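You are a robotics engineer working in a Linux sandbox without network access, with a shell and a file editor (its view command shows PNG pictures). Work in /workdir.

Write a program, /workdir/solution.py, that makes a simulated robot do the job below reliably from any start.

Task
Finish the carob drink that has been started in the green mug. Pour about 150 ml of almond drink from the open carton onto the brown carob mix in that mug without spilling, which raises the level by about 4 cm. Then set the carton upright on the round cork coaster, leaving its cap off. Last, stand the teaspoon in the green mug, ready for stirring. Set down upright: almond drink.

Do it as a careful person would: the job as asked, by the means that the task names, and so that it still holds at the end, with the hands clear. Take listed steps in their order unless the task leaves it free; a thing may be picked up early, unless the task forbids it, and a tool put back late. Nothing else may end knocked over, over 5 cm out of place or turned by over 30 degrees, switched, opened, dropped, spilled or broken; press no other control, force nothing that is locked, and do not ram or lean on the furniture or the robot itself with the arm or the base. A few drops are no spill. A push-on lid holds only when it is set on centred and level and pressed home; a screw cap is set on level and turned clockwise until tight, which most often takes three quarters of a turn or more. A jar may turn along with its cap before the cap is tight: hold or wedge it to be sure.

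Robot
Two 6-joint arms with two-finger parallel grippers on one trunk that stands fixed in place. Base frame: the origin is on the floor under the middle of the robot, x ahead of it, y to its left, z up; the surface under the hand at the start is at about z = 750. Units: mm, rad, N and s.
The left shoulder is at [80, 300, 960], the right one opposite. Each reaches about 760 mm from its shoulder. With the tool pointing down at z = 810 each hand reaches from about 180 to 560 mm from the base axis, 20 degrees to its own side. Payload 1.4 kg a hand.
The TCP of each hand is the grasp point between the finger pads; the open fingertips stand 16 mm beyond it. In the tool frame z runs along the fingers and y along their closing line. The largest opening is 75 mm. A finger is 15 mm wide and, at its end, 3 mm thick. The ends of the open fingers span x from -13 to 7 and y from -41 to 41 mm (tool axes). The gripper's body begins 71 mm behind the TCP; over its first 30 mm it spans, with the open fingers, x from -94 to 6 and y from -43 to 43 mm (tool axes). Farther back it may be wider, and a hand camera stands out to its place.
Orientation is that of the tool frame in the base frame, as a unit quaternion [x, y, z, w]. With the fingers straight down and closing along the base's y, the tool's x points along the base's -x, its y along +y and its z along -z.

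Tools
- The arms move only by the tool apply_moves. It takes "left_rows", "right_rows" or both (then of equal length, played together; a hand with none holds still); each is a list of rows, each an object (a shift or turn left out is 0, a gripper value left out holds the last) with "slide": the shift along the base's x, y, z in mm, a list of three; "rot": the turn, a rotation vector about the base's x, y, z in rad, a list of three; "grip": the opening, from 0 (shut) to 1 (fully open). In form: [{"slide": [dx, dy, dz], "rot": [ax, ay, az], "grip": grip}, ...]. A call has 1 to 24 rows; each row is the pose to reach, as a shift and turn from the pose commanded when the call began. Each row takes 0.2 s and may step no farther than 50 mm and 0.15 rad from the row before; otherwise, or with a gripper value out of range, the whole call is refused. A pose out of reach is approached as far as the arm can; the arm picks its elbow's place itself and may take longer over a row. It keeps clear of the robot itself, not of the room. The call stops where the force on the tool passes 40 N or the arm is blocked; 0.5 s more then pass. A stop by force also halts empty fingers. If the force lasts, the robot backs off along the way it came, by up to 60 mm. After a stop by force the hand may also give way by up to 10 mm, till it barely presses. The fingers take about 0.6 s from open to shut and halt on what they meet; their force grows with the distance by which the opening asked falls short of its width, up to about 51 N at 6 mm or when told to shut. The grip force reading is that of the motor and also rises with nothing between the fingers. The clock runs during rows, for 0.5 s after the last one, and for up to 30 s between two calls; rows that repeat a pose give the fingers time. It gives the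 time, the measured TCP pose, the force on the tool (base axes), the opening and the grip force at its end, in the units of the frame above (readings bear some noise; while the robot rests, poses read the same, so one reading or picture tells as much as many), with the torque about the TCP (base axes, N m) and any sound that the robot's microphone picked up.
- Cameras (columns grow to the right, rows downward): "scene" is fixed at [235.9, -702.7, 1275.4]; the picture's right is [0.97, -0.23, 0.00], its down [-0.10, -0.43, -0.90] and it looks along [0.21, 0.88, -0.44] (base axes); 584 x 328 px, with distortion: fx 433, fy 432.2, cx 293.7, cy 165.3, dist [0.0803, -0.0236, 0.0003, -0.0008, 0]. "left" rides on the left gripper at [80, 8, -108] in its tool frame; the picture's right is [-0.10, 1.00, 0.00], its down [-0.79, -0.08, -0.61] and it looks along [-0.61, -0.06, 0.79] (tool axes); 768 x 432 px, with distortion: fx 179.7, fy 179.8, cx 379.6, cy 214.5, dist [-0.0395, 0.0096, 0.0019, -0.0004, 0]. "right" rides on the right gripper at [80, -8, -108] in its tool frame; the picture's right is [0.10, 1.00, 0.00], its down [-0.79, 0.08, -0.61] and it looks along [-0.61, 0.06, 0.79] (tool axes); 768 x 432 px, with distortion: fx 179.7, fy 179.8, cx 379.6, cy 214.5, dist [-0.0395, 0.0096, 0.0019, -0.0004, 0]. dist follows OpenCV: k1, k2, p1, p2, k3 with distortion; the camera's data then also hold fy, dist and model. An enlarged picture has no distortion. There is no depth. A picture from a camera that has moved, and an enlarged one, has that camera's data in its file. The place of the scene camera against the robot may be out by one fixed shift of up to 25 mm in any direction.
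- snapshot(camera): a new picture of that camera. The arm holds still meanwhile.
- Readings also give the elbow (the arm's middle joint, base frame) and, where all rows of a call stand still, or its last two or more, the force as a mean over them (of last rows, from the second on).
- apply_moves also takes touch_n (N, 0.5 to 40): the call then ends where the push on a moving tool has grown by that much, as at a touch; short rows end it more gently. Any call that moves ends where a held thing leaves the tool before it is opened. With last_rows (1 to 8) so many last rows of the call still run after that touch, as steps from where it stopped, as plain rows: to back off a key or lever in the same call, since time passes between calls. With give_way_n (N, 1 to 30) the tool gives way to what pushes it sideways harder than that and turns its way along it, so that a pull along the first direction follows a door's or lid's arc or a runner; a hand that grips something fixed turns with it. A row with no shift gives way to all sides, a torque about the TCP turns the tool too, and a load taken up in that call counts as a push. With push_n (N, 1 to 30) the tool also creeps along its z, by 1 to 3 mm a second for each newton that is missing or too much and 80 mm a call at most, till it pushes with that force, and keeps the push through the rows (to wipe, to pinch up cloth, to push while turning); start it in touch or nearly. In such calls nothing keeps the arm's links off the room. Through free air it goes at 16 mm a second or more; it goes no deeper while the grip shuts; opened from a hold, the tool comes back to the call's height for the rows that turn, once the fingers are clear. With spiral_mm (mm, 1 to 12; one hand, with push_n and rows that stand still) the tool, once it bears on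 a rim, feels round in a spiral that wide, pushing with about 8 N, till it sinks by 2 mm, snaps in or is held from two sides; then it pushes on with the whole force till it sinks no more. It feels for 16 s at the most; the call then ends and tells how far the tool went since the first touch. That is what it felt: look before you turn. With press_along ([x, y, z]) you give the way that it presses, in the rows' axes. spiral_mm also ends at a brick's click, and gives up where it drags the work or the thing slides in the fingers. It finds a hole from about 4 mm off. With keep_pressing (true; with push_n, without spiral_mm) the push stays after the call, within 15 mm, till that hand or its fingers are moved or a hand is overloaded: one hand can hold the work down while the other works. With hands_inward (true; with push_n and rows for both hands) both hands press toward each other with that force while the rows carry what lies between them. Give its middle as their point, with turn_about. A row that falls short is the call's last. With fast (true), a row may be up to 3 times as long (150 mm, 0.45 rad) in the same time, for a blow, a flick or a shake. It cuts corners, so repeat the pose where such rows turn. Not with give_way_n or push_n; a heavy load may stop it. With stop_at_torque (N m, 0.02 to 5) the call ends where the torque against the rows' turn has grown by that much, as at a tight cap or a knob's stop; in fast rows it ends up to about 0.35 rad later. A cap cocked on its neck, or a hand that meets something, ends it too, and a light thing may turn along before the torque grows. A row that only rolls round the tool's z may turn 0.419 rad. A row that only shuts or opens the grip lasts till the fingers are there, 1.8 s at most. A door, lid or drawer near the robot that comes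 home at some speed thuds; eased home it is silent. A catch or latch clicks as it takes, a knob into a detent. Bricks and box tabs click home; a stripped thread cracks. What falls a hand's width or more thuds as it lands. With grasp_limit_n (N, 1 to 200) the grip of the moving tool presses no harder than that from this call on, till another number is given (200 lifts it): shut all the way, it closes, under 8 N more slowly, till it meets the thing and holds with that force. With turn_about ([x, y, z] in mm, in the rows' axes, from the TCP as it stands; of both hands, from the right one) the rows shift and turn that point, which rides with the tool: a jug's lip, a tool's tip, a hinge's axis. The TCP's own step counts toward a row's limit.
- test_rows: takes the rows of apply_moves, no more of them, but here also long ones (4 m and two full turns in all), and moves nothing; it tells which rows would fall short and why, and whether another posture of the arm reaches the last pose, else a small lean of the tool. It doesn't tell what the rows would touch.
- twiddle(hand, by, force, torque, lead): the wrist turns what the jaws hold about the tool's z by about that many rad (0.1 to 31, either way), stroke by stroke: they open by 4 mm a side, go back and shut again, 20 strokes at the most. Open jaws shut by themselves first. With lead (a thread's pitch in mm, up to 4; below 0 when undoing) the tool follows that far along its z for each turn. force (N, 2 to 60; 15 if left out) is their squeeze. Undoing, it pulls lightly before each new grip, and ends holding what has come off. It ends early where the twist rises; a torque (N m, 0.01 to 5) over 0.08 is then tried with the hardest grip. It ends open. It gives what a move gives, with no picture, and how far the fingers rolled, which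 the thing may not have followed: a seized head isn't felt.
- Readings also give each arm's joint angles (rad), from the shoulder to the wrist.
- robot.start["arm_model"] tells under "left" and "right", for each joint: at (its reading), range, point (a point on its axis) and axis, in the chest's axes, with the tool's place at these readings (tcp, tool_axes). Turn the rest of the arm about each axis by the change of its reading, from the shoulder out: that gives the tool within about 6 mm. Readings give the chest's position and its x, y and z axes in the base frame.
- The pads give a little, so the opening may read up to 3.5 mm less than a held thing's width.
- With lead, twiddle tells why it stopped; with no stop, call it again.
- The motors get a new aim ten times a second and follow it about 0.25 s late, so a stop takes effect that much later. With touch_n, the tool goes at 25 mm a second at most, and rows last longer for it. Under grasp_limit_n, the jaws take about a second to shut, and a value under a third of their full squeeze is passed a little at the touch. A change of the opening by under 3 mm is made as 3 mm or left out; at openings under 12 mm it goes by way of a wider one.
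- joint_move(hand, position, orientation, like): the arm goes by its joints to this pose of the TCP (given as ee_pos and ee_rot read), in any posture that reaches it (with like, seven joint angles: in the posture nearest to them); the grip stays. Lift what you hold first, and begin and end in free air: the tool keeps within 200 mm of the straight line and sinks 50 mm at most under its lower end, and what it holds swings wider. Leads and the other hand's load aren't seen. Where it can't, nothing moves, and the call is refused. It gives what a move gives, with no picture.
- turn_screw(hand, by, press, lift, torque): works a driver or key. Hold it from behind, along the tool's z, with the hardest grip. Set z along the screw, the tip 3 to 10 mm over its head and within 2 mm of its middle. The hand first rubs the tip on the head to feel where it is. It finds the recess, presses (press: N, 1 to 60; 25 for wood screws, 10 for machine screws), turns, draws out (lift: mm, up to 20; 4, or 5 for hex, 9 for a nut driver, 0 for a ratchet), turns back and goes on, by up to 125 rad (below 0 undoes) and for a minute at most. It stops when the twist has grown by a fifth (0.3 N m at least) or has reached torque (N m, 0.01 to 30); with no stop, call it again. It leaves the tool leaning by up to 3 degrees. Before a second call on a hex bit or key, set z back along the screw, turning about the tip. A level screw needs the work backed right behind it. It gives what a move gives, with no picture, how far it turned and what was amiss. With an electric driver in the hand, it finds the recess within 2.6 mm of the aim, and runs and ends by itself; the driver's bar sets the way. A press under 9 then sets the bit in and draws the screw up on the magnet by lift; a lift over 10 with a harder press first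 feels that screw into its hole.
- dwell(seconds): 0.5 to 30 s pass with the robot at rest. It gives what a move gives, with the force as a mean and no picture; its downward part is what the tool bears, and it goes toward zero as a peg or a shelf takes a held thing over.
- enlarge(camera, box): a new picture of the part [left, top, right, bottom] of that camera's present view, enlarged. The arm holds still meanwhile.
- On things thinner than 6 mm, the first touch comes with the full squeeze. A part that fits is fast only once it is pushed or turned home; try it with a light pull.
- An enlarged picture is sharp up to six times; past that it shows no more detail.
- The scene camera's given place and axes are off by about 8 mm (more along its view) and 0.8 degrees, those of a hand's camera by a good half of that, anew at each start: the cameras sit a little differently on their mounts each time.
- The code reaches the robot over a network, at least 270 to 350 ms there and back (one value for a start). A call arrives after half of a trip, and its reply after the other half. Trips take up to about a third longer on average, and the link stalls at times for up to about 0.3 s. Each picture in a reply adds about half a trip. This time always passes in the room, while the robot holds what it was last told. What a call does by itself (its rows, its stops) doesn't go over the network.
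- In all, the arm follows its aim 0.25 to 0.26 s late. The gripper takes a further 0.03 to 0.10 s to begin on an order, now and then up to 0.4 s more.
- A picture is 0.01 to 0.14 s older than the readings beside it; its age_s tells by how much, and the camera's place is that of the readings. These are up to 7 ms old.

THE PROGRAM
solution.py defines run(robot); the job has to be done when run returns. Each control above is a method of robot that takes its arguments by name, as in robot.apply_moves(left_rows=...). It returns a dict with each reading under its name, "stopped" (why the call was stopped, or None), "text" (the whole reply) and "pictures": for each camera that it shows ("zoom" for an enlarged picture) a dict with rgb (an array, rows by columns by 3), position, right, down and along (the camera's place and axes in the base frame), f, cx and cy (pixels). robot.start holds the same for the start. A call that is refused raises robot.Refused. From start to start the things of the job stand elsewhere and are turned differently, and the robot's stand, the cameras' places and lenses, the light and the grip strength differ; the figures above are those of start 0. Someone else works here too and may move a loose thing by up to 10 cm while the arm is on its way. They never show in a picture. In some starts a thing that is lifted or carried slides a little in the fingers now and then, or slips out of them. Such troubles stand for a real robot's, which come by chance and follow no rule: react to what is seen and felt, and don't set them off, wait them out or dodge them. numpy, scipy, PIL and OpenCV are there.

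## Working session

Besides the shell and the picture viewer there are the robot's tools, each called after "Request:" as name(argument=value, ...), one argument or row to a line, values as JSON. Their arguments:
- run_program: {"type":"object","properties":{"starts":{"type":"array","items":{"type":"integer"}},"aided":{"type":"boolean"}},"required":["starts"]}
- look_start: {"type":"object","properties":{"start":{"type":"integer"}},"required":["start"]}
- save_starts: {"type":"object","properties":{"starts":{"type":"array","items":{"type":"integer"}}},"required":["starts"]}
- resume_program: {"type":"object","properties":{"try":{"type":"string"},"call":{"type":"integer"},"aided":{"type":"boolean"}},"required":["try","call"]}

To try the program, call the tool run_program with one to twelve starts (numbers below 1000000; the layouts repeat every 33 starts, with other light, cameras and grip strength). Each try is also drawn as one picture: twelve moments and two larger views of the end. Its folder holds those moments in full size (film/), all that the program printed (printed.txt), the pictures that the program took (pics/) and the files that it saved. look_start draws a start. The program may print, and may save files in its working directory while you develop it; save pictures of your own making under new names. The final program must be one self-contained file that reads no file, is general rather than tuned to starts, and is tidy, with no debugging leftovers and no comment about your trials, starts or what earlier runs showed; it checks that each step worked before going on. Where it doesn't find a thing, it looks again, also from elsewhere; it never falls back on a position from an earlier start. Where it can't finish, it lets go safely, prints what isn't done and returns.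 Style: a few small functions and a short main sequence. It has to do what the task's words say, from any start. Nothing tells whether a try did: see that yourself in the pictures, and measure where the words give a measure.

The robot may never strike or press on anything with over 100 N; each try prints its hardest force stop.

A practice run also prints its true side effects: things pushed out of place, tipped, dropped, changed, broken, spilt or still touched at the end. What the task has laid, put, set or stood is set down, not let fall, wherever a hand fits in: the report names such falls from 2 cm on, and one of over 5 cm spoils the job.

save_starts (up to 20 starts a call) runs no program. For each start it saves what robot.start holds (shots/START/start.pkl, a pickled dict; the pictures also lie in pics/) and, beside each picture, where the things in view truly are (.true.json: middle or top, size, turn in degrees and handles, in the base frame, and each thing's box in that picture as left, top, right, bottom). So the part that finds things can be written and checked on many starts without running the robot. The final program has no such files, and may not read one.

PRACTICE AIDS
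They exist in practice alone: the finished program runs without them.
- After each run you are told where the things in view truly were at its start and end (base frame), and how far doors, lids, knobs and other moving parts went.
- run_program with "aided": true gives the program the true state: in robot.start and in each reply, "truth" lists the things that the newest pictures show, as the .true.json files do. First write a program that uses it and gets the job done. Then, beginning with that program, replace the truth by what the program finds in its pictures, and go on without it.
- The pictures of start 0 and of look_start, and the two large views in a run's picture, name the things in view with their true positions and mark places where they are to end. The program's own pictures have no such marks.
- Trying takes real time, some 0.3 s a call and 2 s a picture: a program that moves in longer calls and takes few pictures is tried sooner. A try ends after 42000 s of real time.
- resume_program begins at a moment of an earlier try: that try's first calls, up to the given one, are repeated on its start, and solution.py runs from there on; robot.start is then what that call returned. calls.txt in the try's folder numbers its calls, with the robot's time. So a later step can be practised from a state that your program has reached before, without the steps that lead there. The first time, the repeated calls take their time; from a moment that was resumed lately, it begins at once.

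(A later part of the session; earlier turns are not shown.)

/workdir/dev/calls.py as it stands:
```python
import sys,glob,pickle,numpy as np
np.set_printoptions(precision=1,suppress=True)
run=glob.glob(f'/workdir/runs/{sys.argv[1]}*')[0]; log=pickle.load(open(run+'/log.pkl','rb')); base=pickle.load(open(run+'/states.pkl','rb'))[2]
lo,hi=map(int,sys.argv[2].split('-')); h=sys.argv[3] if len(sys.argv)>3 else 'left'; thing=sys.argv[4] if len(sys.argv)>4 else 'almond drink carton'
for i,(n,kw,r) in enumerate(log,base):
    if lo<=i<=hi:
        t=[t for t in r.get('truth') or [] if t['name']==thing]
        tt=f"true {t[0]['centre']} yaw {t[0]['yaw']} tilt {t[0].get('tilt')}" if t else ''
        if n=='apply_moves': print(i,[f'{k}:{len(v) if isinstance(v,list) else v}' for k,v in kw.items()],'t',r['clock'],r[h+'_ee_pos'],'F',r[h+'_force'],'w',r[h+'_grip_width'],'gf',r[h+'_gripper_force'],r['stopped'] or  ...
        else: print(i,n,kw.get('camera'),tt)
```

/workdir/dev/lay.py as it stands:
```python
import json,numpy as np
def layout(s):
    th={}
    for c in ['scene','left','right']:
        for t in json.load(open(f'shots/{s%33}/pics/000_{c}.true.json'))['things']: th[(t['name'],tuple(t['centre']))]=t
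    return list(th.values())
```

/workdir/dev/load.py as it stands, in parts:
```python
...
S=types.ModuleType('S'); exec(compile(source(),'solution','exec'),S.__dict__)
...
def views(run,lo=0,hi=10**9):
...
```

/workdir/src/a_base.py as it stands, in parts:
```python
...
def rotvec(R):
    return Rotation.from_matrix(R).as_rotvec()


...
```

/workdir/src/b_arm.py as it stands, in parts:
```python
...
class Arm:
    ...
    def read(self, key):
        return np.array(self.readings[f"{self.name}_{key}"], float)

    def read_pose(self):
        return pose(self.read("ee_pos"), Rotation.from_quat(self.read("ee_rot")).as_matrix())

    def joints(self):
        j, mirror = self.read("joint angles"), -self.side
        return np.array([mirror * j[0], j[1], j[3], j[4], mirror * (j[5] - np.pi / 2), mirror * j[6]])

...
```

View /workdir/dev/m.png

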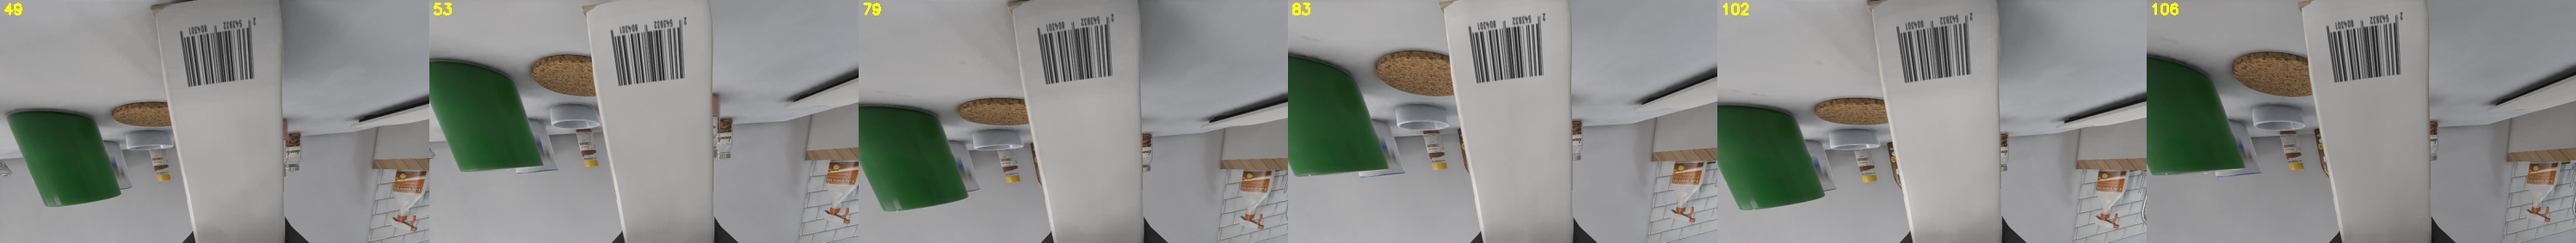

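```bash
cd /workdir; cat > dev/t.py <<'E'
import sys,time,cv2; sys.path.insert(0,'/workdir/dev')
from load import *
np.set_printoptions(precision=2,suppress=True,linewidth=200)
def show(run,calls):
    V,P=views(run,min(calls)-3,max(calls))
    for c in calls:
        p=P[c]; a=p.arms['left']; prev=P[c-1].arms['left']; r=p.kw['left_rows']
        t=p.truth['almond drink carton']
        print(run,c,'n',len(r),'from',prev.read('ee_pos'),'load',round(prev.load,1),'->',round(a.load,1),'last slide',np.array(r[-1]['slide']),'got',a.read('ee_pos')-prev.read('ee_pos'),'rot asked',np.array(r[-1]['rot']),'got',S.rotvec(a.read_pose()[:3,:3]@prev.read_pose()[:3,:3].T),'q',a.joints(),'F',a.read('force'),'true',t['centre'],t['tilt'],p.r['stopped'])
show('016_start57',[55,58,111]); show('016_start67',[43,65,66]); show('016_start50',[38,42,43,69,72])
E
python3 dev/t.py; cut -c1-150 runs/016_start67/trace.txt | grep -v -E "matching|stream_shows" | sed -n 5,32p; python3 dev/calls.py 016_start50 36-46 | cut -c1-200
```

```text
016_start57 55 n 12 from [441.9 134.  904.7] load 9.0 -> 9.0 last slide [166.68  -1.49  43.54] got [163.8  -4.7  12. ] rot asked [ 0.29 -0.29 -0.88] got [ 0.04 -0.13 -0.87] q [-0.2   0.6   1.97 -0.8   0.4   0.06] F [-10.5   1.9  -6.1] true [615.0, 121.0, 898.0] 6 None
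016_start57 58 n 16 from [605.7 129.3 916.7] load 8.0 -> 8.0 last slide [-18.53 -87.27  -8.08] got [-40.9 -77.8 -48. ] rot asked [ 0.68 -0.16  0.24] got [ 0.8  -0.06 -0.05] q [-0.55  0.64  1.84 -0.39 -0.16  0.68] F [-0.3  0.3 -3. ] true [575.0, 56.0, 853.0] 45 stopped in row 16 (left hand): the arm was blocked; the commanded pose is now the measured one
016_start57 111 n 16 from [615.2 122.3 919.4] load 7.9 -> 7.9 last slide [-23.37 -81.88 -14.69] got [-26.3 -79.4 -12.4] rot asked [ 0.68 -0.16  0.24] got [ 0.75 -0.2   0.02] q [-0.56  0.64  1.77 -0.43 -0.21  0.69] F [-6.6  4.3 -7.4] true [601.0, 48.0, 890.0] 46 None
016_start67 43 n 2 from [497.  148.7 936.7] load 9.8 -> 9.8 last slide [ 3.92 -9.06 -4.48] got [ 6.  -8.9  0. ] rot asked [ 0.06 -0.   -0.15] got [ 0.02 -0.01 -0.16] q [-0.25  0.18  2.2  -0.33  0.35  0.28] F [-7.7  0.3 -9.3] true [518.0, 133.0, 900.0] 3 None
[28] sight left carton [460. 282.] err [2. 1.] 0deg
[36] grasp_carton True pitch 30 hold-grip [-1.  0. -4.] w 58.8
[40] slid_hold [ 8.  0. -4.] 2.2deg
[40] check_carton tilt 2.7 load 9.8 w 58.5 | true-est own [ 2. -2. -8.] tilt 0
[41] drink_level 22.0 t=79.2 err [-3. -1.] tilt 2.7 load 9.8 w 58.5 | true-est own [ 2. -2. -7.] tilt 0
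[43] carry off [11. -6. 20.] tilt 2.9 load 7.3 w 58.5 | true-est own [ 7. -2. -7.] tilt 3
[44] slid_hold [ 18.   0. -11.] 4.4deg
[44] check_carton raised the carton has slid in the fingers
[44] pour_drink raised the carton has slid in the fingers
[44] > let_go t=
[48] set_down [525. 137.] aim [514. 142.]
[54] > pour_drink t=111.2
[54] > take_carton t=111.2
[57] sight left carton [532. 136.] err [ 1. -1.] -0deg
[65] grasp_carton True pitch 18 hold-grip [-0. -0. -0.] w 58.8
[66] !! stopped stopped in row 5 (left hand): the arm was blocked; the commanded pose is now the measured one
[66] take_carton raised the left arm was stopped: stopped in row 5 (left hand): the arm was blocked; the commanded pose is now the measured one
[66] pour_drink raised the left arm was stopped: stopped in row 5 (left hand): the arm was blocked; the commanded pose is now the measured one
[66] > let_go t=129.1
[69] set_down [520. 142.] aim [521. 140.]
[73] > pour_drink t=141.1
[73] > take_carton t=141.1
[76] sight left carton [524. 141.] err [ 2. -1.] -1deg
[84] grasp_carton True pitch 18 hold-grip [-1. -0.  0.] w 58.8
[88] slid_hold [ 4.  0. -0.] 5.9deg
[88] check_carton tilt 6.6 load 8.9 w 58.5 | true-est own [-1. -1. -3.] tilt 1
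[89] drink_level 22.9 t=159.4 err [-4. -1.] tilt 6.6 load 8.9 w 58.5 | true-est own [-1. -1. -3.] tilt 1
[90] carry off [-3.  0. -4.] tilt 0.9 load 9.4 w 58.5 | true-est own [-2.  1. -3.] tilt 7
36 enlarge left true [399.0, 154.0, 852.0] yaw -27.0 tilt 0
37 ['left_rows:5'] t 75.5 [395.5, 152.6, 905.6] F [0.5, -1.2, -12.2] w 58.2 gf 20.6  true [405.0, 151.0, 879.0] yaw -27.0 tilt 2
38 ['left_rows:1'] t 76.6 [387.1, 156.4, 908.4] F [0.4, -0.9, -12.2] w 58.2 gf 20.2  true [395.0, 155.0, 882.0] yaw -27.0 tilt 1
39 ['right_rows:17'] t 81.0 [387.3, 156.3, 908.8] F [-0.2, 0.1, -10.0] w 58.2 gf 19.8  true [395.0, 155.0, 882.0] yaw -27.0 tilt 1
40 enlarge left true [395.0, 155.0, 882.0] yaw -27.0 tilt 1
41 enlarge right true [395.0, 155.0, 883.0] yaw -27.0 tilt 1
42 ['left_rows:8'] t 84.5 [487.6, 153.4, 968.5] F [-1.2, -1.5, 0.7] w 34.9 gf 0.0 stopped in row 5 (left hand): the held thing left the tool; the commanded pose is now the measured one true [423.0, 15
43 ['left_rows:9'] t 87.2 [532.7, 141.0, 936.0] F [-3.4, 1.0, 8.5] w 0.0 gf 14.1  true [431.0, 152.0, 852.0] yaw -22.0 tilt 5
44 ['right_rows:17'] t 91.4 [532.9, 141.0, 935.7] F [-2.6, 0.8, 6.8] w 0.0 gf 14.1  true [430.0, 151.0, 852.0] yaw -22.0 tilt 4
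45 ['left_rows:11'] t 94.5 [405.3, 229.1, 1049.7] F [3.9, -2.0, 0.5] w 0.0 gf 14.3  true [422.0, 155.0, 851.0] yaw -22.0 tilt 0
46 enlarge left true [422.0, 155.0, 851.0] yaw -22.0 tilt 0Traceback (most recent call last):
  File "/workdir/dev/t.py", line 10, in <module>
    show('016_start57',[55,58,111]); show('016_start67',[43,65,66]); show('016_start50',[38,42,43,69,72])
                                     ~~~~^^^^^^^^^^^^^^^^^^^^^^^^^^
  File "/workdir/dev/t.py", line 7, in show
    p=P[c]; a=p.arms['left']; prev=P[c-1].arms['left']; r=p.kw['left_rows']
                                                          ~~~~^^^^^^^^^^^^^
KeyError: 'left_rows'
```

```bash
cd /workdir; ls; wc -l src/*; cat src/a_base.py src/b_arm.py
```

```text
__pycache__
dev
pics
runs
shots
solution.py
src
start0
  193 src/a_base.py
  149 src/b_arm.py
  341 src/c_see.py
  226 src/d_plan.py
  400 src/e_steps.py
   55 src/f_main.py
 1364 total
"""Pours almond drink into the green mug, sets the carton on the coaster and stands the teaspoon in the mug.

Poses are 4x4 matrices in the base frame, lengths are in mm and angles in rad.
"""
import contextlib
import itertools
import time

import cv2
import numpy as np
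from scipy.ndimage import map_coordinates
from scipy.optimize import least_squares
from scipy.spatial.transform import Rotation

DEG = np.pi / 180
UP = np.array([0.0, 0.0, 1.0])

# Sizes of the things
TABLE = 750.0
MUG_TOP, MUG_OUTER, MUG_INNER = TABLE + 95, 39.0, 34.5
COASTER_TOP, COASTER_RADIUS = TABLE + 6, 50.0
CARTON = np.array([90.0, 61.0, 191.0])
SPOUT_TOP, SPOUT_RADIUS = 203.0, 11.0
CARTON_MIDDLE = np.array([0.0, 0.0, 80.0])
CARTON_BALLS = np.array([[x, 0, z, 42.0] for x in (-18, 18) for z in (25, 72, 120, 168)])
HEAVIEST = 10.5  # N, a full carton
SPOON_TIP = np.array([70.0, 0.0, 12.0])

# The job
RISE = 40.0  # of the level in the mug
SHORTFALL = 5.0  # of the level that is not worth topping up
AFTERFLOW = 0.5  # s that the stream runs on after the order to tip back
CARTON_SQUEEZE = 24  # N
CARRY_HEIGHT = 35.0
POUR_PITCHES = np.array([18, 22, 26, 30]) * DEG
POUR_SIDE = 72 * DEG  # the carton tips this far to the right of where the fingers point
DRY_TILT, LAST_TILT = 46 * DEG, 97 * DEG

# The arms
SIDE = {"left": 1, "right": -1}
UPPER_ARM, FOREARM, ELBOW_OFFSET, WRIST_LINK = 264.0, 252.2, 0.2402, 74.0
WRIST_TO_TCP = np.array([44.0, 0.0, 166.3])
JOINT_MIN = np.array([-2.5, -1.536, 0.035, -1.536, -1.536, -2.059])
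JOINT_MAX = np.array([2.5, 2.059, 3.054, 1.536, 1.536, 2.059])
SOFTNESS = 1e-3 / np.array([80, 90, 65, 11, 10, 10])  # rad for each N mm
FINGERTIPS = np.array([[7.0, -39.5, 16.0], [7.0, 39.5, 16.0]])
OPENING = 75.0
# Balls (x, y, z, radius) in the tool frame that cover wrist, camera and gripper; the last four are the fingers
HAND_BALLS = np.array([[-44, 0, -135, 35], [-44, 0, -100, 38], [30, 0, -108, 15], [55, 4, -108, 12], [80, 8, -108, 20]]
                      + [[x, y, z, r] for x, z, r in ((-72, -68, 28), (-44, -62, 28), (-14, -62, 28), (-20, -25, 20),
                                                      (-3, 5, 12)) for y in (-36, 36)], float)
# Spread of what the readings leave out: joint offsets, shift of the arm, shift and turn of the camera on its mount
ERROR_SPREAD = np.r_[np.array([0.9, 0.9, 0.9, 3, 3, 3]) * DEG, [2.5] * 3, [3.0, 3.0, 5.0], [0.35 * DEG] * 3]
# Postures high above the table: out of the way, and looking at the work area with the wrist turned various ways
PARKED = {"left": [0.4, -0.08, 1.18, 1.4, 0, 0], "right": [-0.2, -0.08, 1.18, 1.4, 0, 0]}
LOOKOUTS = {"left": [[-0.15, -0.08, 1.18, 1.4, -0.2, 0.3], [0.7, -0.1, 0.95, 1.4, 1.1, -1.4],
                     [-0.28, -0.3, 1.3, 1.1, 0.24, -1.5], [-0.6, -0.19, 1.15, 1.3, -0.82, 0.96]],
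            "right": [[0.41, 0.06, 1.07, 1.4, -0.2, 0.3], [0.93, -0.08, 0.95, 1.35, 0.76, -0.83],
                      [0.47, -0.15, 1.0, 1.3, -0.27, 1.6], [0.0, 0.1, 0.95, 1.2, -0.85, 1.5]]}


class Trouble(Exception):
    """A step cannot be finished."""


# ---------------------------------------------------------------- geometry

def turn(axis, angle):
    """Rotation matrix about x, y or z."""
    i = "xyz".index(axis)
    j, k = (i + 1) % 3, (i + 2) % 3
    R = np.eye(3)
    R[j, j] = R[k, k] = np.cos(angle)
    R[k, j] = np.sin(angle)
    R[j, k] = -R[k, j]
    return R


def pose(position=(0, 0, 0), rotation=np.eye(3)):
    T = np.eye(4)
    T[:3, :3], T[:3, 3] = rotation, position
    return T


def place(T, points):
    """Points given in the frame T, in the frame that T is given in."""
    return np.asarray(points, float) @ T[:3, :3].T + T[:3, 3]


def standing(x, y, yaw=0.0, z=TABLE):
    return pose([x, y, z], turn("z", yaw))


def spot_of(T):
    return np.r_[T[:2, 3], np.arctan2(T[1, 0], T[0, 0])]


def above(T, height):
    return pose(height * UP) @ T


def pointing(heading, pitch, roll=0.0):
    """Tool orientation with the fingers along a heading and pitched down; at roll 0 the camera is underneath."""
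    return turn("z", heading) @ turn("y", np.pi / 2 + pitch) @ turn("z", roll)


def rotvec(R):
    return Rotation.from_matrix(R).as_rotvec()


def matrix(vector):
    return Rotation.from_rotvec(vector).as_matrix()


def unit(vectors):
    return vectors / np.linalg.norm(vectors, axis=-1, keepdims=True)


def ring(angles):
    return np.stack([np.cos(angles), np.sin(angles), np.zeros_like(angles)], axis=-1)


def lattice(*axes):
    return np.array(list(itertools.product(*axes)), float)


def around(spot, reach, top=TABLE):
    """The corners of a box on the table round a spot."""
    return lattice(spot[0] + np.array([-reach, reach]), spot[1] + np.array([-reach, reach]), [TABLE, top])


def bearing(start, end):
    return np.arctan2(end[1] - start[1], end[0] - start[0])


def apart(a, b):
    return np.hypot(a[0] - b[0], a[1] - b[1])


def wrap(angle, period=2 * np.pi):
    return (angle + period / 2) % period - period / 2


def between(A, B, step=40.0, angle=0.12):
    """Poses on the straight way from A to B, without A."""
    shift, spin = B[:3, 3] - A[:3, 3], rotvec(B[:3, :3] @ A[:3, :3].T)
    n = int(max(np.linalg.norm(shift) / step, np.linalg.norm(spin) / angle)) + 1
    return [pose(A[:3, 3] + shift * i / n, matrix(spin * i / n) @ A[:3, :3]) for i in range(1, n + 1)]


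def chain(side, q):
    """Shoulder, elbow and the two wrist points at the joint angles q, and the TCP's pose."""
    yaw = turn("z", q[0])
    wrist = yaw @ turn("y", q[1] + q[2] + q[3])
    links = [[60, 300 * side, 960] + 20 * yaw[:, 0], UPPER_ARM * yaw @ turn("y", q[1])[:, 2],
             FOREARM * yaw @ turn("y", q[1] + q[2] - ELBOW_OFFSET)[:, 2], WRIST_LINK * wrist[:, 2]]
    points, R = np.cumsum(links, axis=0), wrist @ turn("x", q[4]) @ turn("z", q[5])
    return points, pose(points[3] + R @ WRIST_TO_TCP, R)


def forward(side, q):
    return chain(side, q)[1]


def body(side, q):
    """Balls (x, y, z, radius) that cover the arm and its hand."""
    points, T = chain(side, q)
    links = np.vstack([np.linspace(A, B, 6) for A, B in zip(points, points[1:])])
    return np.vstack([np.c_[links, np.full(len(links), 45.0)], np.c_[place(T, HAND_BALLS[:, :3]), HAND_BALLS[:, 3]]])


def gap(balls, others):
    """The least distance between two sets of balls."""
    return (np.linalg.norm(balls[:, None, :3] - others[:, :3], axis=2) - balls[:, 3:] - others[:, 3]).min()


def inverse(side, T):
    """Joint angles for a TCP pose, or None if it is too far away."""
    x, y, z = T[:3, 3] - T[:3, :3] @ WRIST_TO_TCP - [60, 300 * side, 960]
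    yaw = np.arctan2(y, x)
    M = turn("z", -yaw) @ T[:3, :3]
    pitch = np.arctan2(M[0, 2], M[2, 2]) % (2 * np.pi)
    out, up = np.hypot(x, y) - 20 - WRIST_LINK * np.sin(pitch), z - WRIST_LINK * np.cos(pitch)
    cosine = (out ** 2 + up ** 2 - UPPER_ARM ** 2 - FOREARM ** 2) / (2 * UPPER_ARM * FOREARM)
    if abs(cosine) > 1:
        return None
    bend = np.arccos(cosine)
    shoulder = np.arctan2(out, up) - np.arctan2(FOREARM * np.sin(bend), UPPER_ARM + FOREARM * cosine)
    elbow = bend + ELBOW_OFFSET
    swing, roll = -np.arcsin(np.clip(M[1, 2], -1, 1)), np.arctan2(M[1, 0], M[1, 1])
    return np.array([yaw, shoulder, elbow, pitch - shoulder - elbow, swing, roll])


# ---------------------------------------------------------------- arms

class Arm:
    """One arm with its camera. It takes and gives true poses: the readings corrected by the errors in `error`."""

    def __init__(self, robot, name):
        self.robot, self.name, self.side = robot, name, SIDE[name]
        self.shoulder = np.array([60.0, 300.0 * self.side])
        self.readings = dict(robot.start)
        self.error = np.zeros(len(ERROR_SPREAD))
        self.home = self.joints()
        self.lens = robot.start["pictures"][name]
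        self.mount = np.linalg.inv(self.read_pose()) @ picture_pose(self.lens)
        self.white = self.tips = None
        self.hold = None  # the TCP's pose in the frame of the thing that it holds
        self.taken_at, self.held_width = None, 0.0
        self.load, self.load_point = 0.0, np.zeros(3)

    def read(self, key):
        return np.array(self.readings[f"{self.name}_{key}"], float)

    def read_pose(self):
        return pose(self.read("ee_pos"), Rotation.from_quat(self.read("ee_rot")).as_matrix())

    def joints(self):
        j, mirror = self.read("joint angles"), -self.side
        return np.array([mirror * j[0], j[1], j[3], j[4], mirror * (j[5] - np.pi / 2), mirror * j[6]])

    def shift(self, error):
        """Shift of the whole arm; the joint offsets are taken to leave the TCP in place at the home posture."""
        return error[6:9] + forward(self.side, self.home)[:3, 3] - forward(self.side, self.home + error[:6])[:3, 3]

    def pose(self, q=None, error=None):
        error = self.error if error is None else error
        return pose(self.shift(error)) @ forward(self.side, (self.joints() if q is None else q) + error[:6])

    def held_pose(self):
        return self.pose() @ np.linalg.inv(self.hold)

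    def true_mount(self, error=None):
        error = self.error if error is None else error
        return self.mount @ pose(error[9:12], matrix(error[12:15]))

    def body(self, q=None):
        q = self.joints() if q is None else q
        return body(self.side, q + self.error[:6]) + np.r_[self.shift(self.error), 0]

    def bulk(self, q=None):
        """Balls that cover the arm together with the carton, if it holds that."""
        if self.hold is None or self.name != "left":
            return self.body(q)
        carton = place(self.pose(q) @ np.linalg.inv(self.hold), CARTON_BALLS[:, :3])
        return np.vstack([self.body(q), np.c_[carton, CARTON_BALLS[:, 3]]])

    def solve(self, T):
        """The joint readings at which the tool truly is at T, or None."""
        q = inverse(self.side, pose(-self.shift(self.error)) @ T)
        return None if q is None else q - self.error[:6]

    def margin(self, T, load=0.0):
        """How far the joints stay from their limits at T under a load; below zero where T is out of reach."""
        q = self.solve(T)
        if q is None:
            return -1.0
        both = np.array([q, self.aim(q, load)])
        return min((both - JOINT_MIN).min(), (JOINT_MAX - both).min(), both[:, 2].min() - ELBOW_OFFSET - 0.15)

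    def levers(self, q):
        """How fast each joint raises the load."""
        heights = [place(forward(self.side, q + nudge), self.load_point)[2] for nudge in np.eye(7, 6) * 1e-4]
        return (np.array(heights[:6]) - heights[6]) / 1e-4

    def aim(self, q, load):
        """The posture to ask for so that the soft joints come to rest at q under a load (N)."""
        return q + load * SOFTNESS * self.levers(q) if load else q

    def send(self, rows, **options):
        reply = self.robot.apply_moves(**{f"{self.name}_rows": rows}, **options)
        self.readings.update(reply)
        if "now the measured one" in (reply["stopped"] or ""):
            self.load = 0.0
        if self.hold is not None and self.read("grip_width") < self.held_width / 2:
            self.hold, self.load = None, 0.0
            raise Trouble(f"the {self.name} hand lost what it held")
        if reply["stopped"]:
            raise Trouble(f"the {self.name} arm was stopped: {reply['stopped']}")

    def play(self, postures, load=None):
        """Runs through joint postures, a row for each, going over to a new load; then weighs the load by the sag."""
        origin = forward(self.side, self.aim(self.joints(), self.load))
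        loads = np.linspace(self.load, self.load if load is None else load, len(postures) + 1)[1:]
        aims = [forward(self.side, self.aim(q, weight)) for q, weight in zip(postures, loads)]
        self.load = loads[-1]
        for first in range(0, len(aims), 24):
            self.send([{"slide": (T[:3, 3] - origin[:3, 3]).tolist(),
                        "rot": rotvec(T[:3, :3] @ origin[:3, :3].T).tolist()} for T in aims[first:first + 24]])
            origin = aims[first:first + 24][-1]
        if self.load:
            levers = self.levers(postures[-1])
            self.load += levers @ (postures[-1] - self.joints()) / (levers @ (SOFTNESS * levers))

    def move(self, *path, step=35.0, angle=0.11, load=None):
        """Moves in straight lines through the poses of a path."""
        path = (self.pose(),) + path
        postures = [self.solve(T) for A, B in zip(path, path[1:]) for T in between(A, B, step, angle)]
        if any(q is None for q in postures):
            raise Trouble(f"a pose is out of the {self.name} arm's reach")
        self.play(postures, load)

    def swing(self, *route):
        """Moves by the joints through the postures of a route."""
        postures = [self.joints()]
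        for q in route:
            poses = [forward(self.side, p) for p in np.linspace(postures[-1], q, 21)]
            rows = max(len(between(A, B, 2.0, 0.006)) for A, B in zip(poses, poses[1:]))
            postures += list(np.linspace(postures[-1], q, rows + 1)[1:])
        self.play(postures[1:])

    def open(self, width=OPENING):
        self.hold, self.load = None, 0.0
        self.send([{"grip": width / OPENING}])

    def shut(self, frame, narrowest, widest, squeeze=200):
        """Shuts the fingers on a thing that rests at frame; tells by their opening whether they hold it."""
        self.send([{"grip": 0.0}], grasp_limit_n=squeeze)
        self.held_width = float(self.read("grip_width"))
        if not narrowest < self.held_width < widest:
            return False
        found = np.linalg.inv(frame) @ self.pose()
        self.taken_at, self.hold = frame, square(found)
        return True

    def look(self, points=None, box=None):
        """An enlarged picture of the part of the camera's view that holds these points."""
        size = np.array(self.lens["rgb"].shape[1::-1])
        if box is None:
            pixels = project(self.pose() @ self.true_mount(), self.lens, points)
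            low, high = np.clip(pixels.min(0) - 10, 0, size - 40), np.clip(pixels.max(0) + 10, 40, size)
            box = [*low, *high]
        reply = self.robot.enlarge(camera=self.name, box=[int(edge) for edge in box])
        return View(self, reply["pictures"]["zoom"], box)


def square(hold):
    """A hold as the fingers leave it once shut: the thing's y axis lies along their closing line, through the TCP."""
    closing = hold[:3, 1] * np.sign(hold[1, 1])
    return pose(hold[:3, 3] * [1, 0, 1], matrix(np.cross(closing, [0, 1, 0])) @ hold[:3, :3])
```

```bash
cd /workdir; cat src/c_see.py
```

```text
# ---------------------------------------------------------------- seeing

def picture_pose(picture):
    axes = np.c_[picture["right"], picture["down"], picture["along"]]
    return pose(picture["position"], Rotation.from_matrix(axes).as_matrix())


def project(camera, lens, points):
    """Pixels of points as a pinhole camera sees them; those behind it land far outside the picture."""
    local = (np.asarray(points, float) - camera[:3, 3]) @ camera[:3, :3]
    return local[..., :2] / np.maximum(local[..., 2:], 1.0) * lens["f"] + [lens["cx"], lens["cy"]]


def ramp(values, low, high):
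    return np.clip((values - low) / (high - low), 0, 1).astype(np.float32)


class View:
    """A picture of a hand camera, split into the colour channels by which the things are told apart."""

    def __init__(self, arm, picture, box=None):
        self.arm, self.lens, self.box, self.q = arm, picture, box, arm.joints()
        logs = np.log(cv2.GaussianBlur(picture["rgb"].astype(np.float32), (0, 0), 0.7) + 6)
        light = logs.mean(2)
        if arm.white is None:
            grey = (light > np.percentile(light, 45)) & (np.ptp(logs, axis=2) < 0.4)
            arm.white = np.median((logs - light[..., None])[grey], axis=0)
        red, green, blue = np.moveaxis(logs - arm.white, 2, 0)
        warm, greenness = red - blue, green - np.maximum(red, blue)
        yellowish = ramp(green - blue - 0.8 * (red - green), -0.1, 0.02) * ramp(greenness, 0.1, 0.03)
        cork = ramp(cv2.dilate(cv2.blur(warm, (5, 5)), np.ones((7, 7))), 0.5, 0.62)
        self.grain = max(picture["f"] / 300, 1.0)
        contrast = cv2.morphologyEx(light, cv2.MORPH_GRADIENT, np.ones((int(2 * self.grain) + 1,) * 2))
        self.channels = {"light": light, "pink": red + blue - 2 * green, "green": ramp(greenness, 0, 0.3),
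                         "busy": ramp(contrast, 0.06, 0.25),
                         "cork": ramp(warm, 0.1, 0.6) * yellowish,
                         "beige": ramp(warm, 0.03, 0.3) * yellowish * (1 - cork)}

    def camera(self, error=None):
        return self.arm.pose(self.q, error) @ self.arm.true_mount(error)

    def pixels(self, points):
        return project(self.camera(), self.lens, points)

    def sample(self, channel, pixels):
        """Values of a channel at pixels, NaN outside the picture."""
        return map_coordinates(self.channels[channel], [pixels[..., 1], pixels[..., 0]], order=1, cval=np.nan)

    def from_above(self, channel, z, centre, reach, cell):
        """A channel laid out on the level plane at height z, round a centre; also the steps of that grid."""
        steps = np.arange(-(reach // cell), reach // cell + 1) * cell
        x, y = np.meshgrid(centre[0] + steps, centre[1] + steps, indexing="ij")
        return self.sample(channel, self.pixels(np.dstack([x, y, np.full(x.shape, z)]))), steps


def mug_shape(u, v):
    """The opening from above, with the green wall showing on the +u side. Gives masks: colour, no colour."""
    r = np.hypot(u, v)
    return (r > 40) & (r < 52) & (u > 22), (r < 33) | ((r > 44) & (r < 54) & (u < 0))


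def coaster_shape(u, v):
    r = np.hypot(u, v)
    return r < 46, (r > 55) & (r < 66)


def carton_shape(u, v):
    outside = np.maximum(abs(u) - CARTON[0] / 2, abs(v) - CARTON[1] / 2)
    return (outside < -2) & (np.hypot(u, v) > 20), ((outside > 3) & (outside < 13)) | (np.hypot(u, v) < 10)


def spoon_shape(u, v):
    """The bowl lies on the +u side."""
    handle = np.maximum(abs(v) - np.interp(u, [-70, 26], [5, 2]), abs(u + 20) - 50)
    outside = np.minimum(handle, 14.5 * (np.hypot((u - 48) / 22, v / 14.5) - 1))
    return outside < 0.8, (outside > 5) & (outside < 20)


def match(layout, steps, shape, angles, strictness=1.0):
    """Where a shape fits best into a layout from above: score, offset from the centre and angle."""
    cell = steps[1] - steps[0]
    span = np.arange(-(90 // cell), 90 // cell + 1) * cell
    x, y = np.meshgrid(span, span, indexing="ij")
    layout, best = np.nan_to_num(layout).astype(np.float32), (-np.inf, None, None)
    for angle in angles:
        on, off = shape(x * np.cos(angle) + y * np.sin(angle), y * np.cos(angle) - x * np.sin(angle))
        score = cv2.filter2D(layout, -1, (on / on.sum() - strictness * off / off.sum()).astype(np.float32),
                             borderType=cv2.BORDER_CONSTANT)
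        peak = np.unravel_index(score.argmax(), score.shape)
        best = max(best, (score[peak], steps[list(peak)], angle), key=lambda found: found[0])
    return best


def mug_outline(eye):
    """Edges seen from `eye`, in the thing's own frame: points, their way along the edge and way into the colour."""
    out, towards = ring(np.arange(0, 360, 7.5) * DEG), unit(eye * [1, 1, 0])
    near, heights = out[out @ towards > 0.4], np.linspace(10, 85, 9)
    edges = [(near * 37.9 + 95 * UP, np.cross(UP, near), near), (near * 36.1 + 2 * UP, np.cross(UP, near), -near)]
    cosine = (36.0 + 0.035 * eye[2]) / np.hypot(eye[0], eye[1])
    for side in (-1, 1) if cosine < 0.6 else ():
        normal = turn("z", side * np.arccos(cosine)) @ towards
        edges.append((np.outer(36.0 + 0.035 * heights, normal) + np.outer(heights, UP), UP, -normal))
    return edges


def coaster_outline(eye):
    out = ring(np.arange(0, 360, 9) * DEG)
    heights = np.where(out @ eye > COASTER_RADIUS, 2.5, 5.6)
    return [(out * 48.4 + np.outer(heights, UP), np.cross(UP, out), -out)]


def carton_outline(eye):
    """The beige parts: the top, the foot of the broad faces and the flap folded down on the narrow faces."""
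    edges, spread = [], np.linspace(-0.85, 0.85, 12)
    for normal in ring(np.arange(4) * np.pi / 2):
        along = np.cross(UP, normal)
        edge = normal * [45.3, 29.0, 0] + np.outer(spread, along * CARTON / 2)
        facing, narrow = (eye - edge[0]) @ normal, abs(normal[0]) > 0.5
        if eye[2] > CARTON[2] + 8 and not (facing > 0 and narrow):
            edges.append((edge + CARTON[2] * UP, along, -normal))
        if facing > 25 and not narrow:
            edges.append((edge + UP, along, UP))
        if facing > 25 and narrow:
            edges += [(normal * 46 + 162.5 * UP + np.outer(np.linspace(4, 24, 8), slope), slope, UP)
                      for slope in (UP + along, UP - along)]
            if eye[2] < CARTON[2]:
                edges.append((edge + CARTON[2] * UP, along, -UP))
    return edges


# For each thing: colour channel, height of its top, shape from above, angles to try and outline
THINGS = {
    "mug": ("green", MUG_TOP, mug_shape, np.arange(0, 360, 20) * DEG, mug_outline),
    "coaster": ("cork", COASTER_TOP, coaster_shape, [0.0], coaster_outline),
    "carton": ("beige", TABLE + CARTON[2], carton_shape, np.arange(0, 180, 7.5) * DEG, carton_outline),
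}
# How firmly a fit holds x, y and yaw to their first guess; round things have no yaw to fit
HOLD = {"mug": [0.02, 0.02, 1000], "coaster": [0.02, 0.02, 1000], "carton": [0.02, 0.02, 1]}


def trace(view, name, T, reach):
    """Finds the edges of a thing that is near the pose T: rows of own point, pixel and edge normal; and their share."""
    channel, outline = THINGS[name][0], THINGS[name][4]
    edges = outline(place(np.linalg.inv(T), view.camera()[:3, 3]))
    points, along, inward = (np.vstack([np.broadcast_to(edge[i], edge[0].shape) for edge in edges]) for i in range(3))
    pixels = view.pixels(place(T, points))
    normals = unit(view.pixels(place(T, points + along)) - pixels)[:, ::-1] * [-1, 1]
    normals *= np.sign(np.sum((view.pixels(place(T, points + inward)) - pixels) * normals, axis=1))[:, None]
    offsets = np.arange(-reach - 1.5, reach + 1.6, 0.25) * view.grain
    profiles = view.sample(channel, pixels[:, None] + normals[:, None] * offsets[:, None])
    rises = np.nan_to_num(profiles[:, 12:] - profiles[:, :-12])
    peaks, index = rises.argmax(1), np.arange(rises.shape[1])
    good = ~np.isnan(profiles).any(1) & (rises.max(1) > 0.35) & (peaks > 1) & (peaks < index[-2])
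    weights = np.clip(rises - 0.6 * rises.max(1, keepdims=True), 0, None) * (abs(index - peaks[:, None]) < 8) + 1e-9
    found = pixels + normals * (weights @ offsets[6:-6] / weights.sum(1))[:, None]
    return np.c_[points, found, normals][good], good.mean()


def misfit(view, camera, edges, T):
    """How far the traced edges lie from those of a thing at the pose T, in units of the tracing noise."""
    gaps = project(camera, view.lens, place(T, edges[:, :3])) - edges[:, 3:5]
    return np.sum(gaps * edges[:, 5:7], axis=1) / view.grain


def refine(view, name, guess, frame=standing, hold=None, share=0.4, reach=8):
    """Fits the three numbers of a thing's frame to its edges; gives them and the edges, or None if too few fit."""
    values, camera, hold = guess, view.camera(), HOLD[name] if hold is None else hold
    for width in (reach, 5, 4):
        edges, found = trace(view, name, frame(*values), width)
        if found < share:
            return None
        values = least_squares(lambda x: np.r_[misfit(view, camera, edges, frame(*x)), (x - guess) * hold],
                               values, loss="soft_l1", x_scale=[1, 1, 0.02]).x
    fitting = abs(misfit(view, camera, edges, frame(*values))) < 3
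    return (values, edges) if found * fitting.mean() >= share else None


def spot_thing(view, name, centre=(500, 100), reach=450):
    """Looks for the mug, coaster or carton in one view; gives its spot (x, y, yaw) and traced edges, or None."""
    channel, top, shape, angles, _ = THINGS[name]
    score, offset, angle = match(*view.from_above(channel, top, centre, reach, 3), shape, angles)
    return refine(view, name, np.r_[centre[:2] + offset, angle if name == "carton" else 0.0]) if score > 0.4 else None


def spot_spoon(view, centre, reach, z=TABLE):
    """Looks for the spoon lying level at height z, coarsely and then finely; gives its spot (x, y, yaw), or None."""
    angles = np.arange(0, 360, 5) * DEG
    for cell, span in ((2.5, reach + 90), (1.0, 100)):
        layout, steps = view.from_above("busy", z + 7, centre, span, cell)
        disc = cv2.getStructuringElement(cv2.MORPH_ELLIPSE, (int(12 / cell) + 1,) * 2)
        solid = cv2.morphologyEx(np.nan_to_num(layout), cv2.MORPH_CLOSE, disc)
        score, offset, angle = match(solid, steps, spoon_shape, angles, strictness=1.7)
        centre, angles = centre[:2] + offset, angle + np.arange(-4, 5) * DEG
    return np.r_[centre, angle] if score > 0.6 else None


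def bare_table(view, spoon):
    """Gives a function that tells for points near the spoon how far the table round them is bare, but for the spoon."""
    layout, steps = view.from_above("busy", TABLE, spoon, 250, 2)
    u, v, _ = np.moveaxis(lattice(steps, steps, [0]).reshape(*layout.shape, 3) @ turn("z", spoon[2]), 2, 0)
    bare = (cv2.blur(np.nan_to_num(layout, nan=1), (3, 3)) < 0.3) | ((abs(u) < 86) & (abs(v) < 30))
    room = 2 * cv2.distanceTransform(bare.astype(np.uint8), cv2.DIST_L2, 3)
    return lambda points: map_coordinates(room, (points[:, :2] - spoon[:2] - steps[0]).T / 2, order=0)


def drink_level(view, mug, lowest, highest):
    """Height of the drink over the table, read where it meets the far wall of the mug; None if that is unclear."""
    eye, heights = view.camera()[:3, 3], np.arange(lowest - 3, highest + 4, 0.5)
    out = ring(bearing(eye, mug) + np.linspace(-45, 45, 41) * DEG)
    points = np.r_[mug[:2], TABLE] + (33.2 + 0.035 * heights)[:, None, None] * out + heights[:, None, None] * UP
    at_rim = points + (eye - points) * (MUG_TOP - points[..., 2:]) / (eye[2] - points[..., 2:])
    pink = np.where(np.linalg.norm(at_rim[..., :2] - mug[:2], axis=2) < MUG_INNER - 1.5,
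                    view.sample("pink", view.pixels(points)), np.nan)
    bands = np.lib.stride_tricks.sliding_window_view(pink, 6, axis=0).mean(2)
    steps = np.ma.masked_invalid(bands[:-8] - bands[8:])
    strength = np.where(steps.count(1) >= 10, np.ma.median(steps, axis=1).filled(0), 0)
    if strength.max() < 0.02:
        return None
    weights = np.clip(strength - 0.7 * strength.max(), 0, None) * (abs(np.arange(len(strength)) - strength.argmax()) < 8)
    return weights @ (heights[:len(strength)] + 3.25) / weights.sum()


def stream_shows(dry, view, mug):
    """Whether something bright has come in front of the mug's dark inside since a view taken before the pouring."""
    points = lattice(np.arange(0, 30, 0.5), np.arange(-30, 30, 0.5), [0])
    mouth = standing(mug[0], mug[1], bearing(mug, view.camera()[:2, 3]), MUG_TOP)
    points = place(mouth, points[np.linalg.norm(points, axis=1) < 30])
    before, after = (v.sample("light", v.pixels(points)) for v in (dry, view))
    return np.mean(after > before + 0.45) > 0.05


def matching_pixels(*views):
    """Rows of two pixels, one in each view, that show the same detail."""
    details = (view.channels["light"] - cv2.blur(view.channels["light"], (41, 41)) for view in views)
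    sift = cv2.SIFT_create(contrastThreshold=0.02)
    (old, olds), (new, news) = (sift.detectAndCompute(np.uint8(255 * ramp(d, -0.85, 0.85)), None) for d in details)
    pairs = cv2.BFMatcher().knnMatch(olds, news, 2) if min(len(old), len(new)) > 1 else []
    return np.reshape([old[a.queryIdx].pt + new[a.trainIdx].pt for a, b in pairs if a.distance < 0.75 * b.distance], (-1, 4))


def slid_hold(first, view, hold):
    """The hold on the carton by the print on its near face, given the hold at a first view; None if too little matches."""
    def after(slide):
        return pose([slide[0], 0, slide[1]]) @ hold @ pose(rotation=turn("y", slide[2] * DEG))

    mount, pixels = view.arm.true_mount(), matching_pixels(first, view)
    camera, lens = hold @ mount, first.lens
    rays = np.c_[pixels[:, :2] - [lens["cx"], lens["cy"]], np.full(len(pixels), lens["f"])] @ camera[:3, :3].T
    points = camera[:3, 3] - rays / rays[:, :1] * (camera[0, 3] + CARTON[0] / 2)
    on_face = abs(points[:, 1]) < 26
    if on_face.sum() < 12:
        return None
    fit = least_squares(lambda slide: (project(after(slide) @ mount, view.lens, points) - pixels[:, 2:])[on_face].ravel(),
                        np.zeros(3), loss="cauchy", f_scale=2)
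    return after(fit.x) if np.sum(abs(fit.fun).reshape(-1, 2).max(1) < 3) >= 12 else None


def newcomer(empty, view, mug):
    """The points of the largest thin thing that has come into view over the mug, taken as upright over its middle."""
    before, near = empty.channels["light"], np.ones((5, 5))
    shade = cv2.medianBlur(np.uint8(255 * ramp(view.channels["light"] - before, -1, 1)), 31) / np.float32(127.5) - 1
    after = view.channels["light"] - shade
    view.channels["change"] = np.maximum(after - cv2.dilate(before, near), cv2.erode(before, near) - after)
    aside, height = np.meshgrid(np.arange(-70, 71), np.arange(-30, 71))
    across = ring(bearing(mug, view.camera()[:2, 3]) + np.pi / 2)
    points = np.r_[mug[:2], MUG_TOP] + aside[..., None] * across + height[..., None] * UP
    changed = view.sample("change", view.pixels(points)) > 0.07
    labels = cv2.connectedComponents(cv2.dilate(np.uint8(changed), near))[1]
    return points[changed & (labels == np.bincount(labels[changed], minlength=1).argmax())]


def find_fingertips(views):
    """Pixels of the open fingertips, from pictures of them against different backgrounds; None if unclear."""
    light = np.max([view.channels["light"] - np.percentile(view.channels["light"], 80) for view in views], axis=0)
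    dark = cv2.morphologyEx((light < -0.5).astype(np.uint8), cv2.MORPH_OPEN, np.ones((3, 3), np.uint8))
    count, labels, stats, _ = cv2.connectedComponentsWithStats(dark)
    rooted = [i for i in range(1, count) if i in labels[-1] and stats[i, cv2.CC_STAT_HEIGHT] > 60]
    tips = []
    for i in rooted:
        top = stats[i, cv2.CC_STAT_TOP]
        tips.append([np.nonzero(labels[top:top + 4] == i)[1].mean(), top])
    expected = project(views[0].arm.mount, views[0].lens, FINGERTIPS)
    if len(tips) != 2 or abs(np.array(sorted(tips)) - expected).max() > 75:
        return None
    return views[0].lens, np.array(sorted(tips))


def gather(views, slack):
    """The places where things were seen to stand, as (name, spot), and the sightings, as (view, place's index, edges).

    A thing that is seen farther than slack from where it was seen before counts as standing in a new place.
    """
    stands, sightings = [], []
    for view, name in itertools.product(views, THINGS):
        found = spot_thing(view, name)
        if found is None:
            continue
        spot, edges = found
        same = [i for i, (other, known) in enumerate(stands)
                if other == name and apart(spot, known) < slack and abs(wrap(spot[2] - known[2], np.pi)) < slack / 100]
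        if not same:
            same, stands = [len(stands)], stands + [(name, spot)]
        edges[:, :2] *= np.sign(np.cos(spot[2] - stands[same[0]][1][2]))
        sightings.append((view, same[0], edges))
    return stands, sightings


def adjust(arms, stands, sightings, tolerance):
    """Fits the arms' errors and the spots together to all traced edges; sets the errors and gives the spots."""
    size, first = len(ERROR_SPREAD), np.array([spot for _, spot in stands])
    hold, views = np.array([HOLD[name] for name, _ in stands]), {view for view, _, _ in sightings}

    def unpack(x):
        return dict(zip(arms, x[:2 * size].reshape(2, -1) * ERROR_SPREAD)), x[2 * size:].reshape(-1, 3)

    def residuals(x):
        errors, spots = unpack(x)
        cameras, frames = {view: view.camera(errors[view.arm]) for view in views}, [standing(*spot) for spot in spots]
        gaps = np.concatenate([misfit(view, cameras[view], edges, frames[i]) for view, i, edges in sightings]) / tolerance
        tips = [(project(arm.true_mount(errors[arm]), arm.tips[0], FINGERTIPS) - arm.tips[1]).ravel() / 2
                for arm in arms if arm.tips]
        return np.concatenate([0.6 * gaps / (1 + gaps ** 2) ** 0.25, x[:2 * size], ((spots - first) * hold).ravel(), *tips])

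    start = np.r_[np.concatenate([arm.error / ERROR_SPREAD for arm in arms]), first.ravel()]
    errors, spots = unpack(least_squares(residuals, start, x_scale="jac", ftol=1e-5, max_nfev=40).x)
    for arm in arms:
        arm.error = errors[arm]
    return spots


def calibrate(arms, views):
    """Works out the arms' errors, going through the views anew as the fit gets better; gives the things' spots."""
    for slack, tolerance in ((120, 3.0), (15, 1.0), (8, 1.0)):
        stands, sightings = gather(views, slack)
        if any(sum(view.arm is arm for view, _, _ in sightings) < 4 for arm in arms):
            raise Trouble("too little of the things is in sight")
        spots = adjust(arms, stands, sightings, tolerance)
    support = np.bincount([i for _, i, _ in sightings], [len(edges) for _, _, edges in sightings])
    return {stands[i][0]: spots[i] for i in np.argsort(support)}
```

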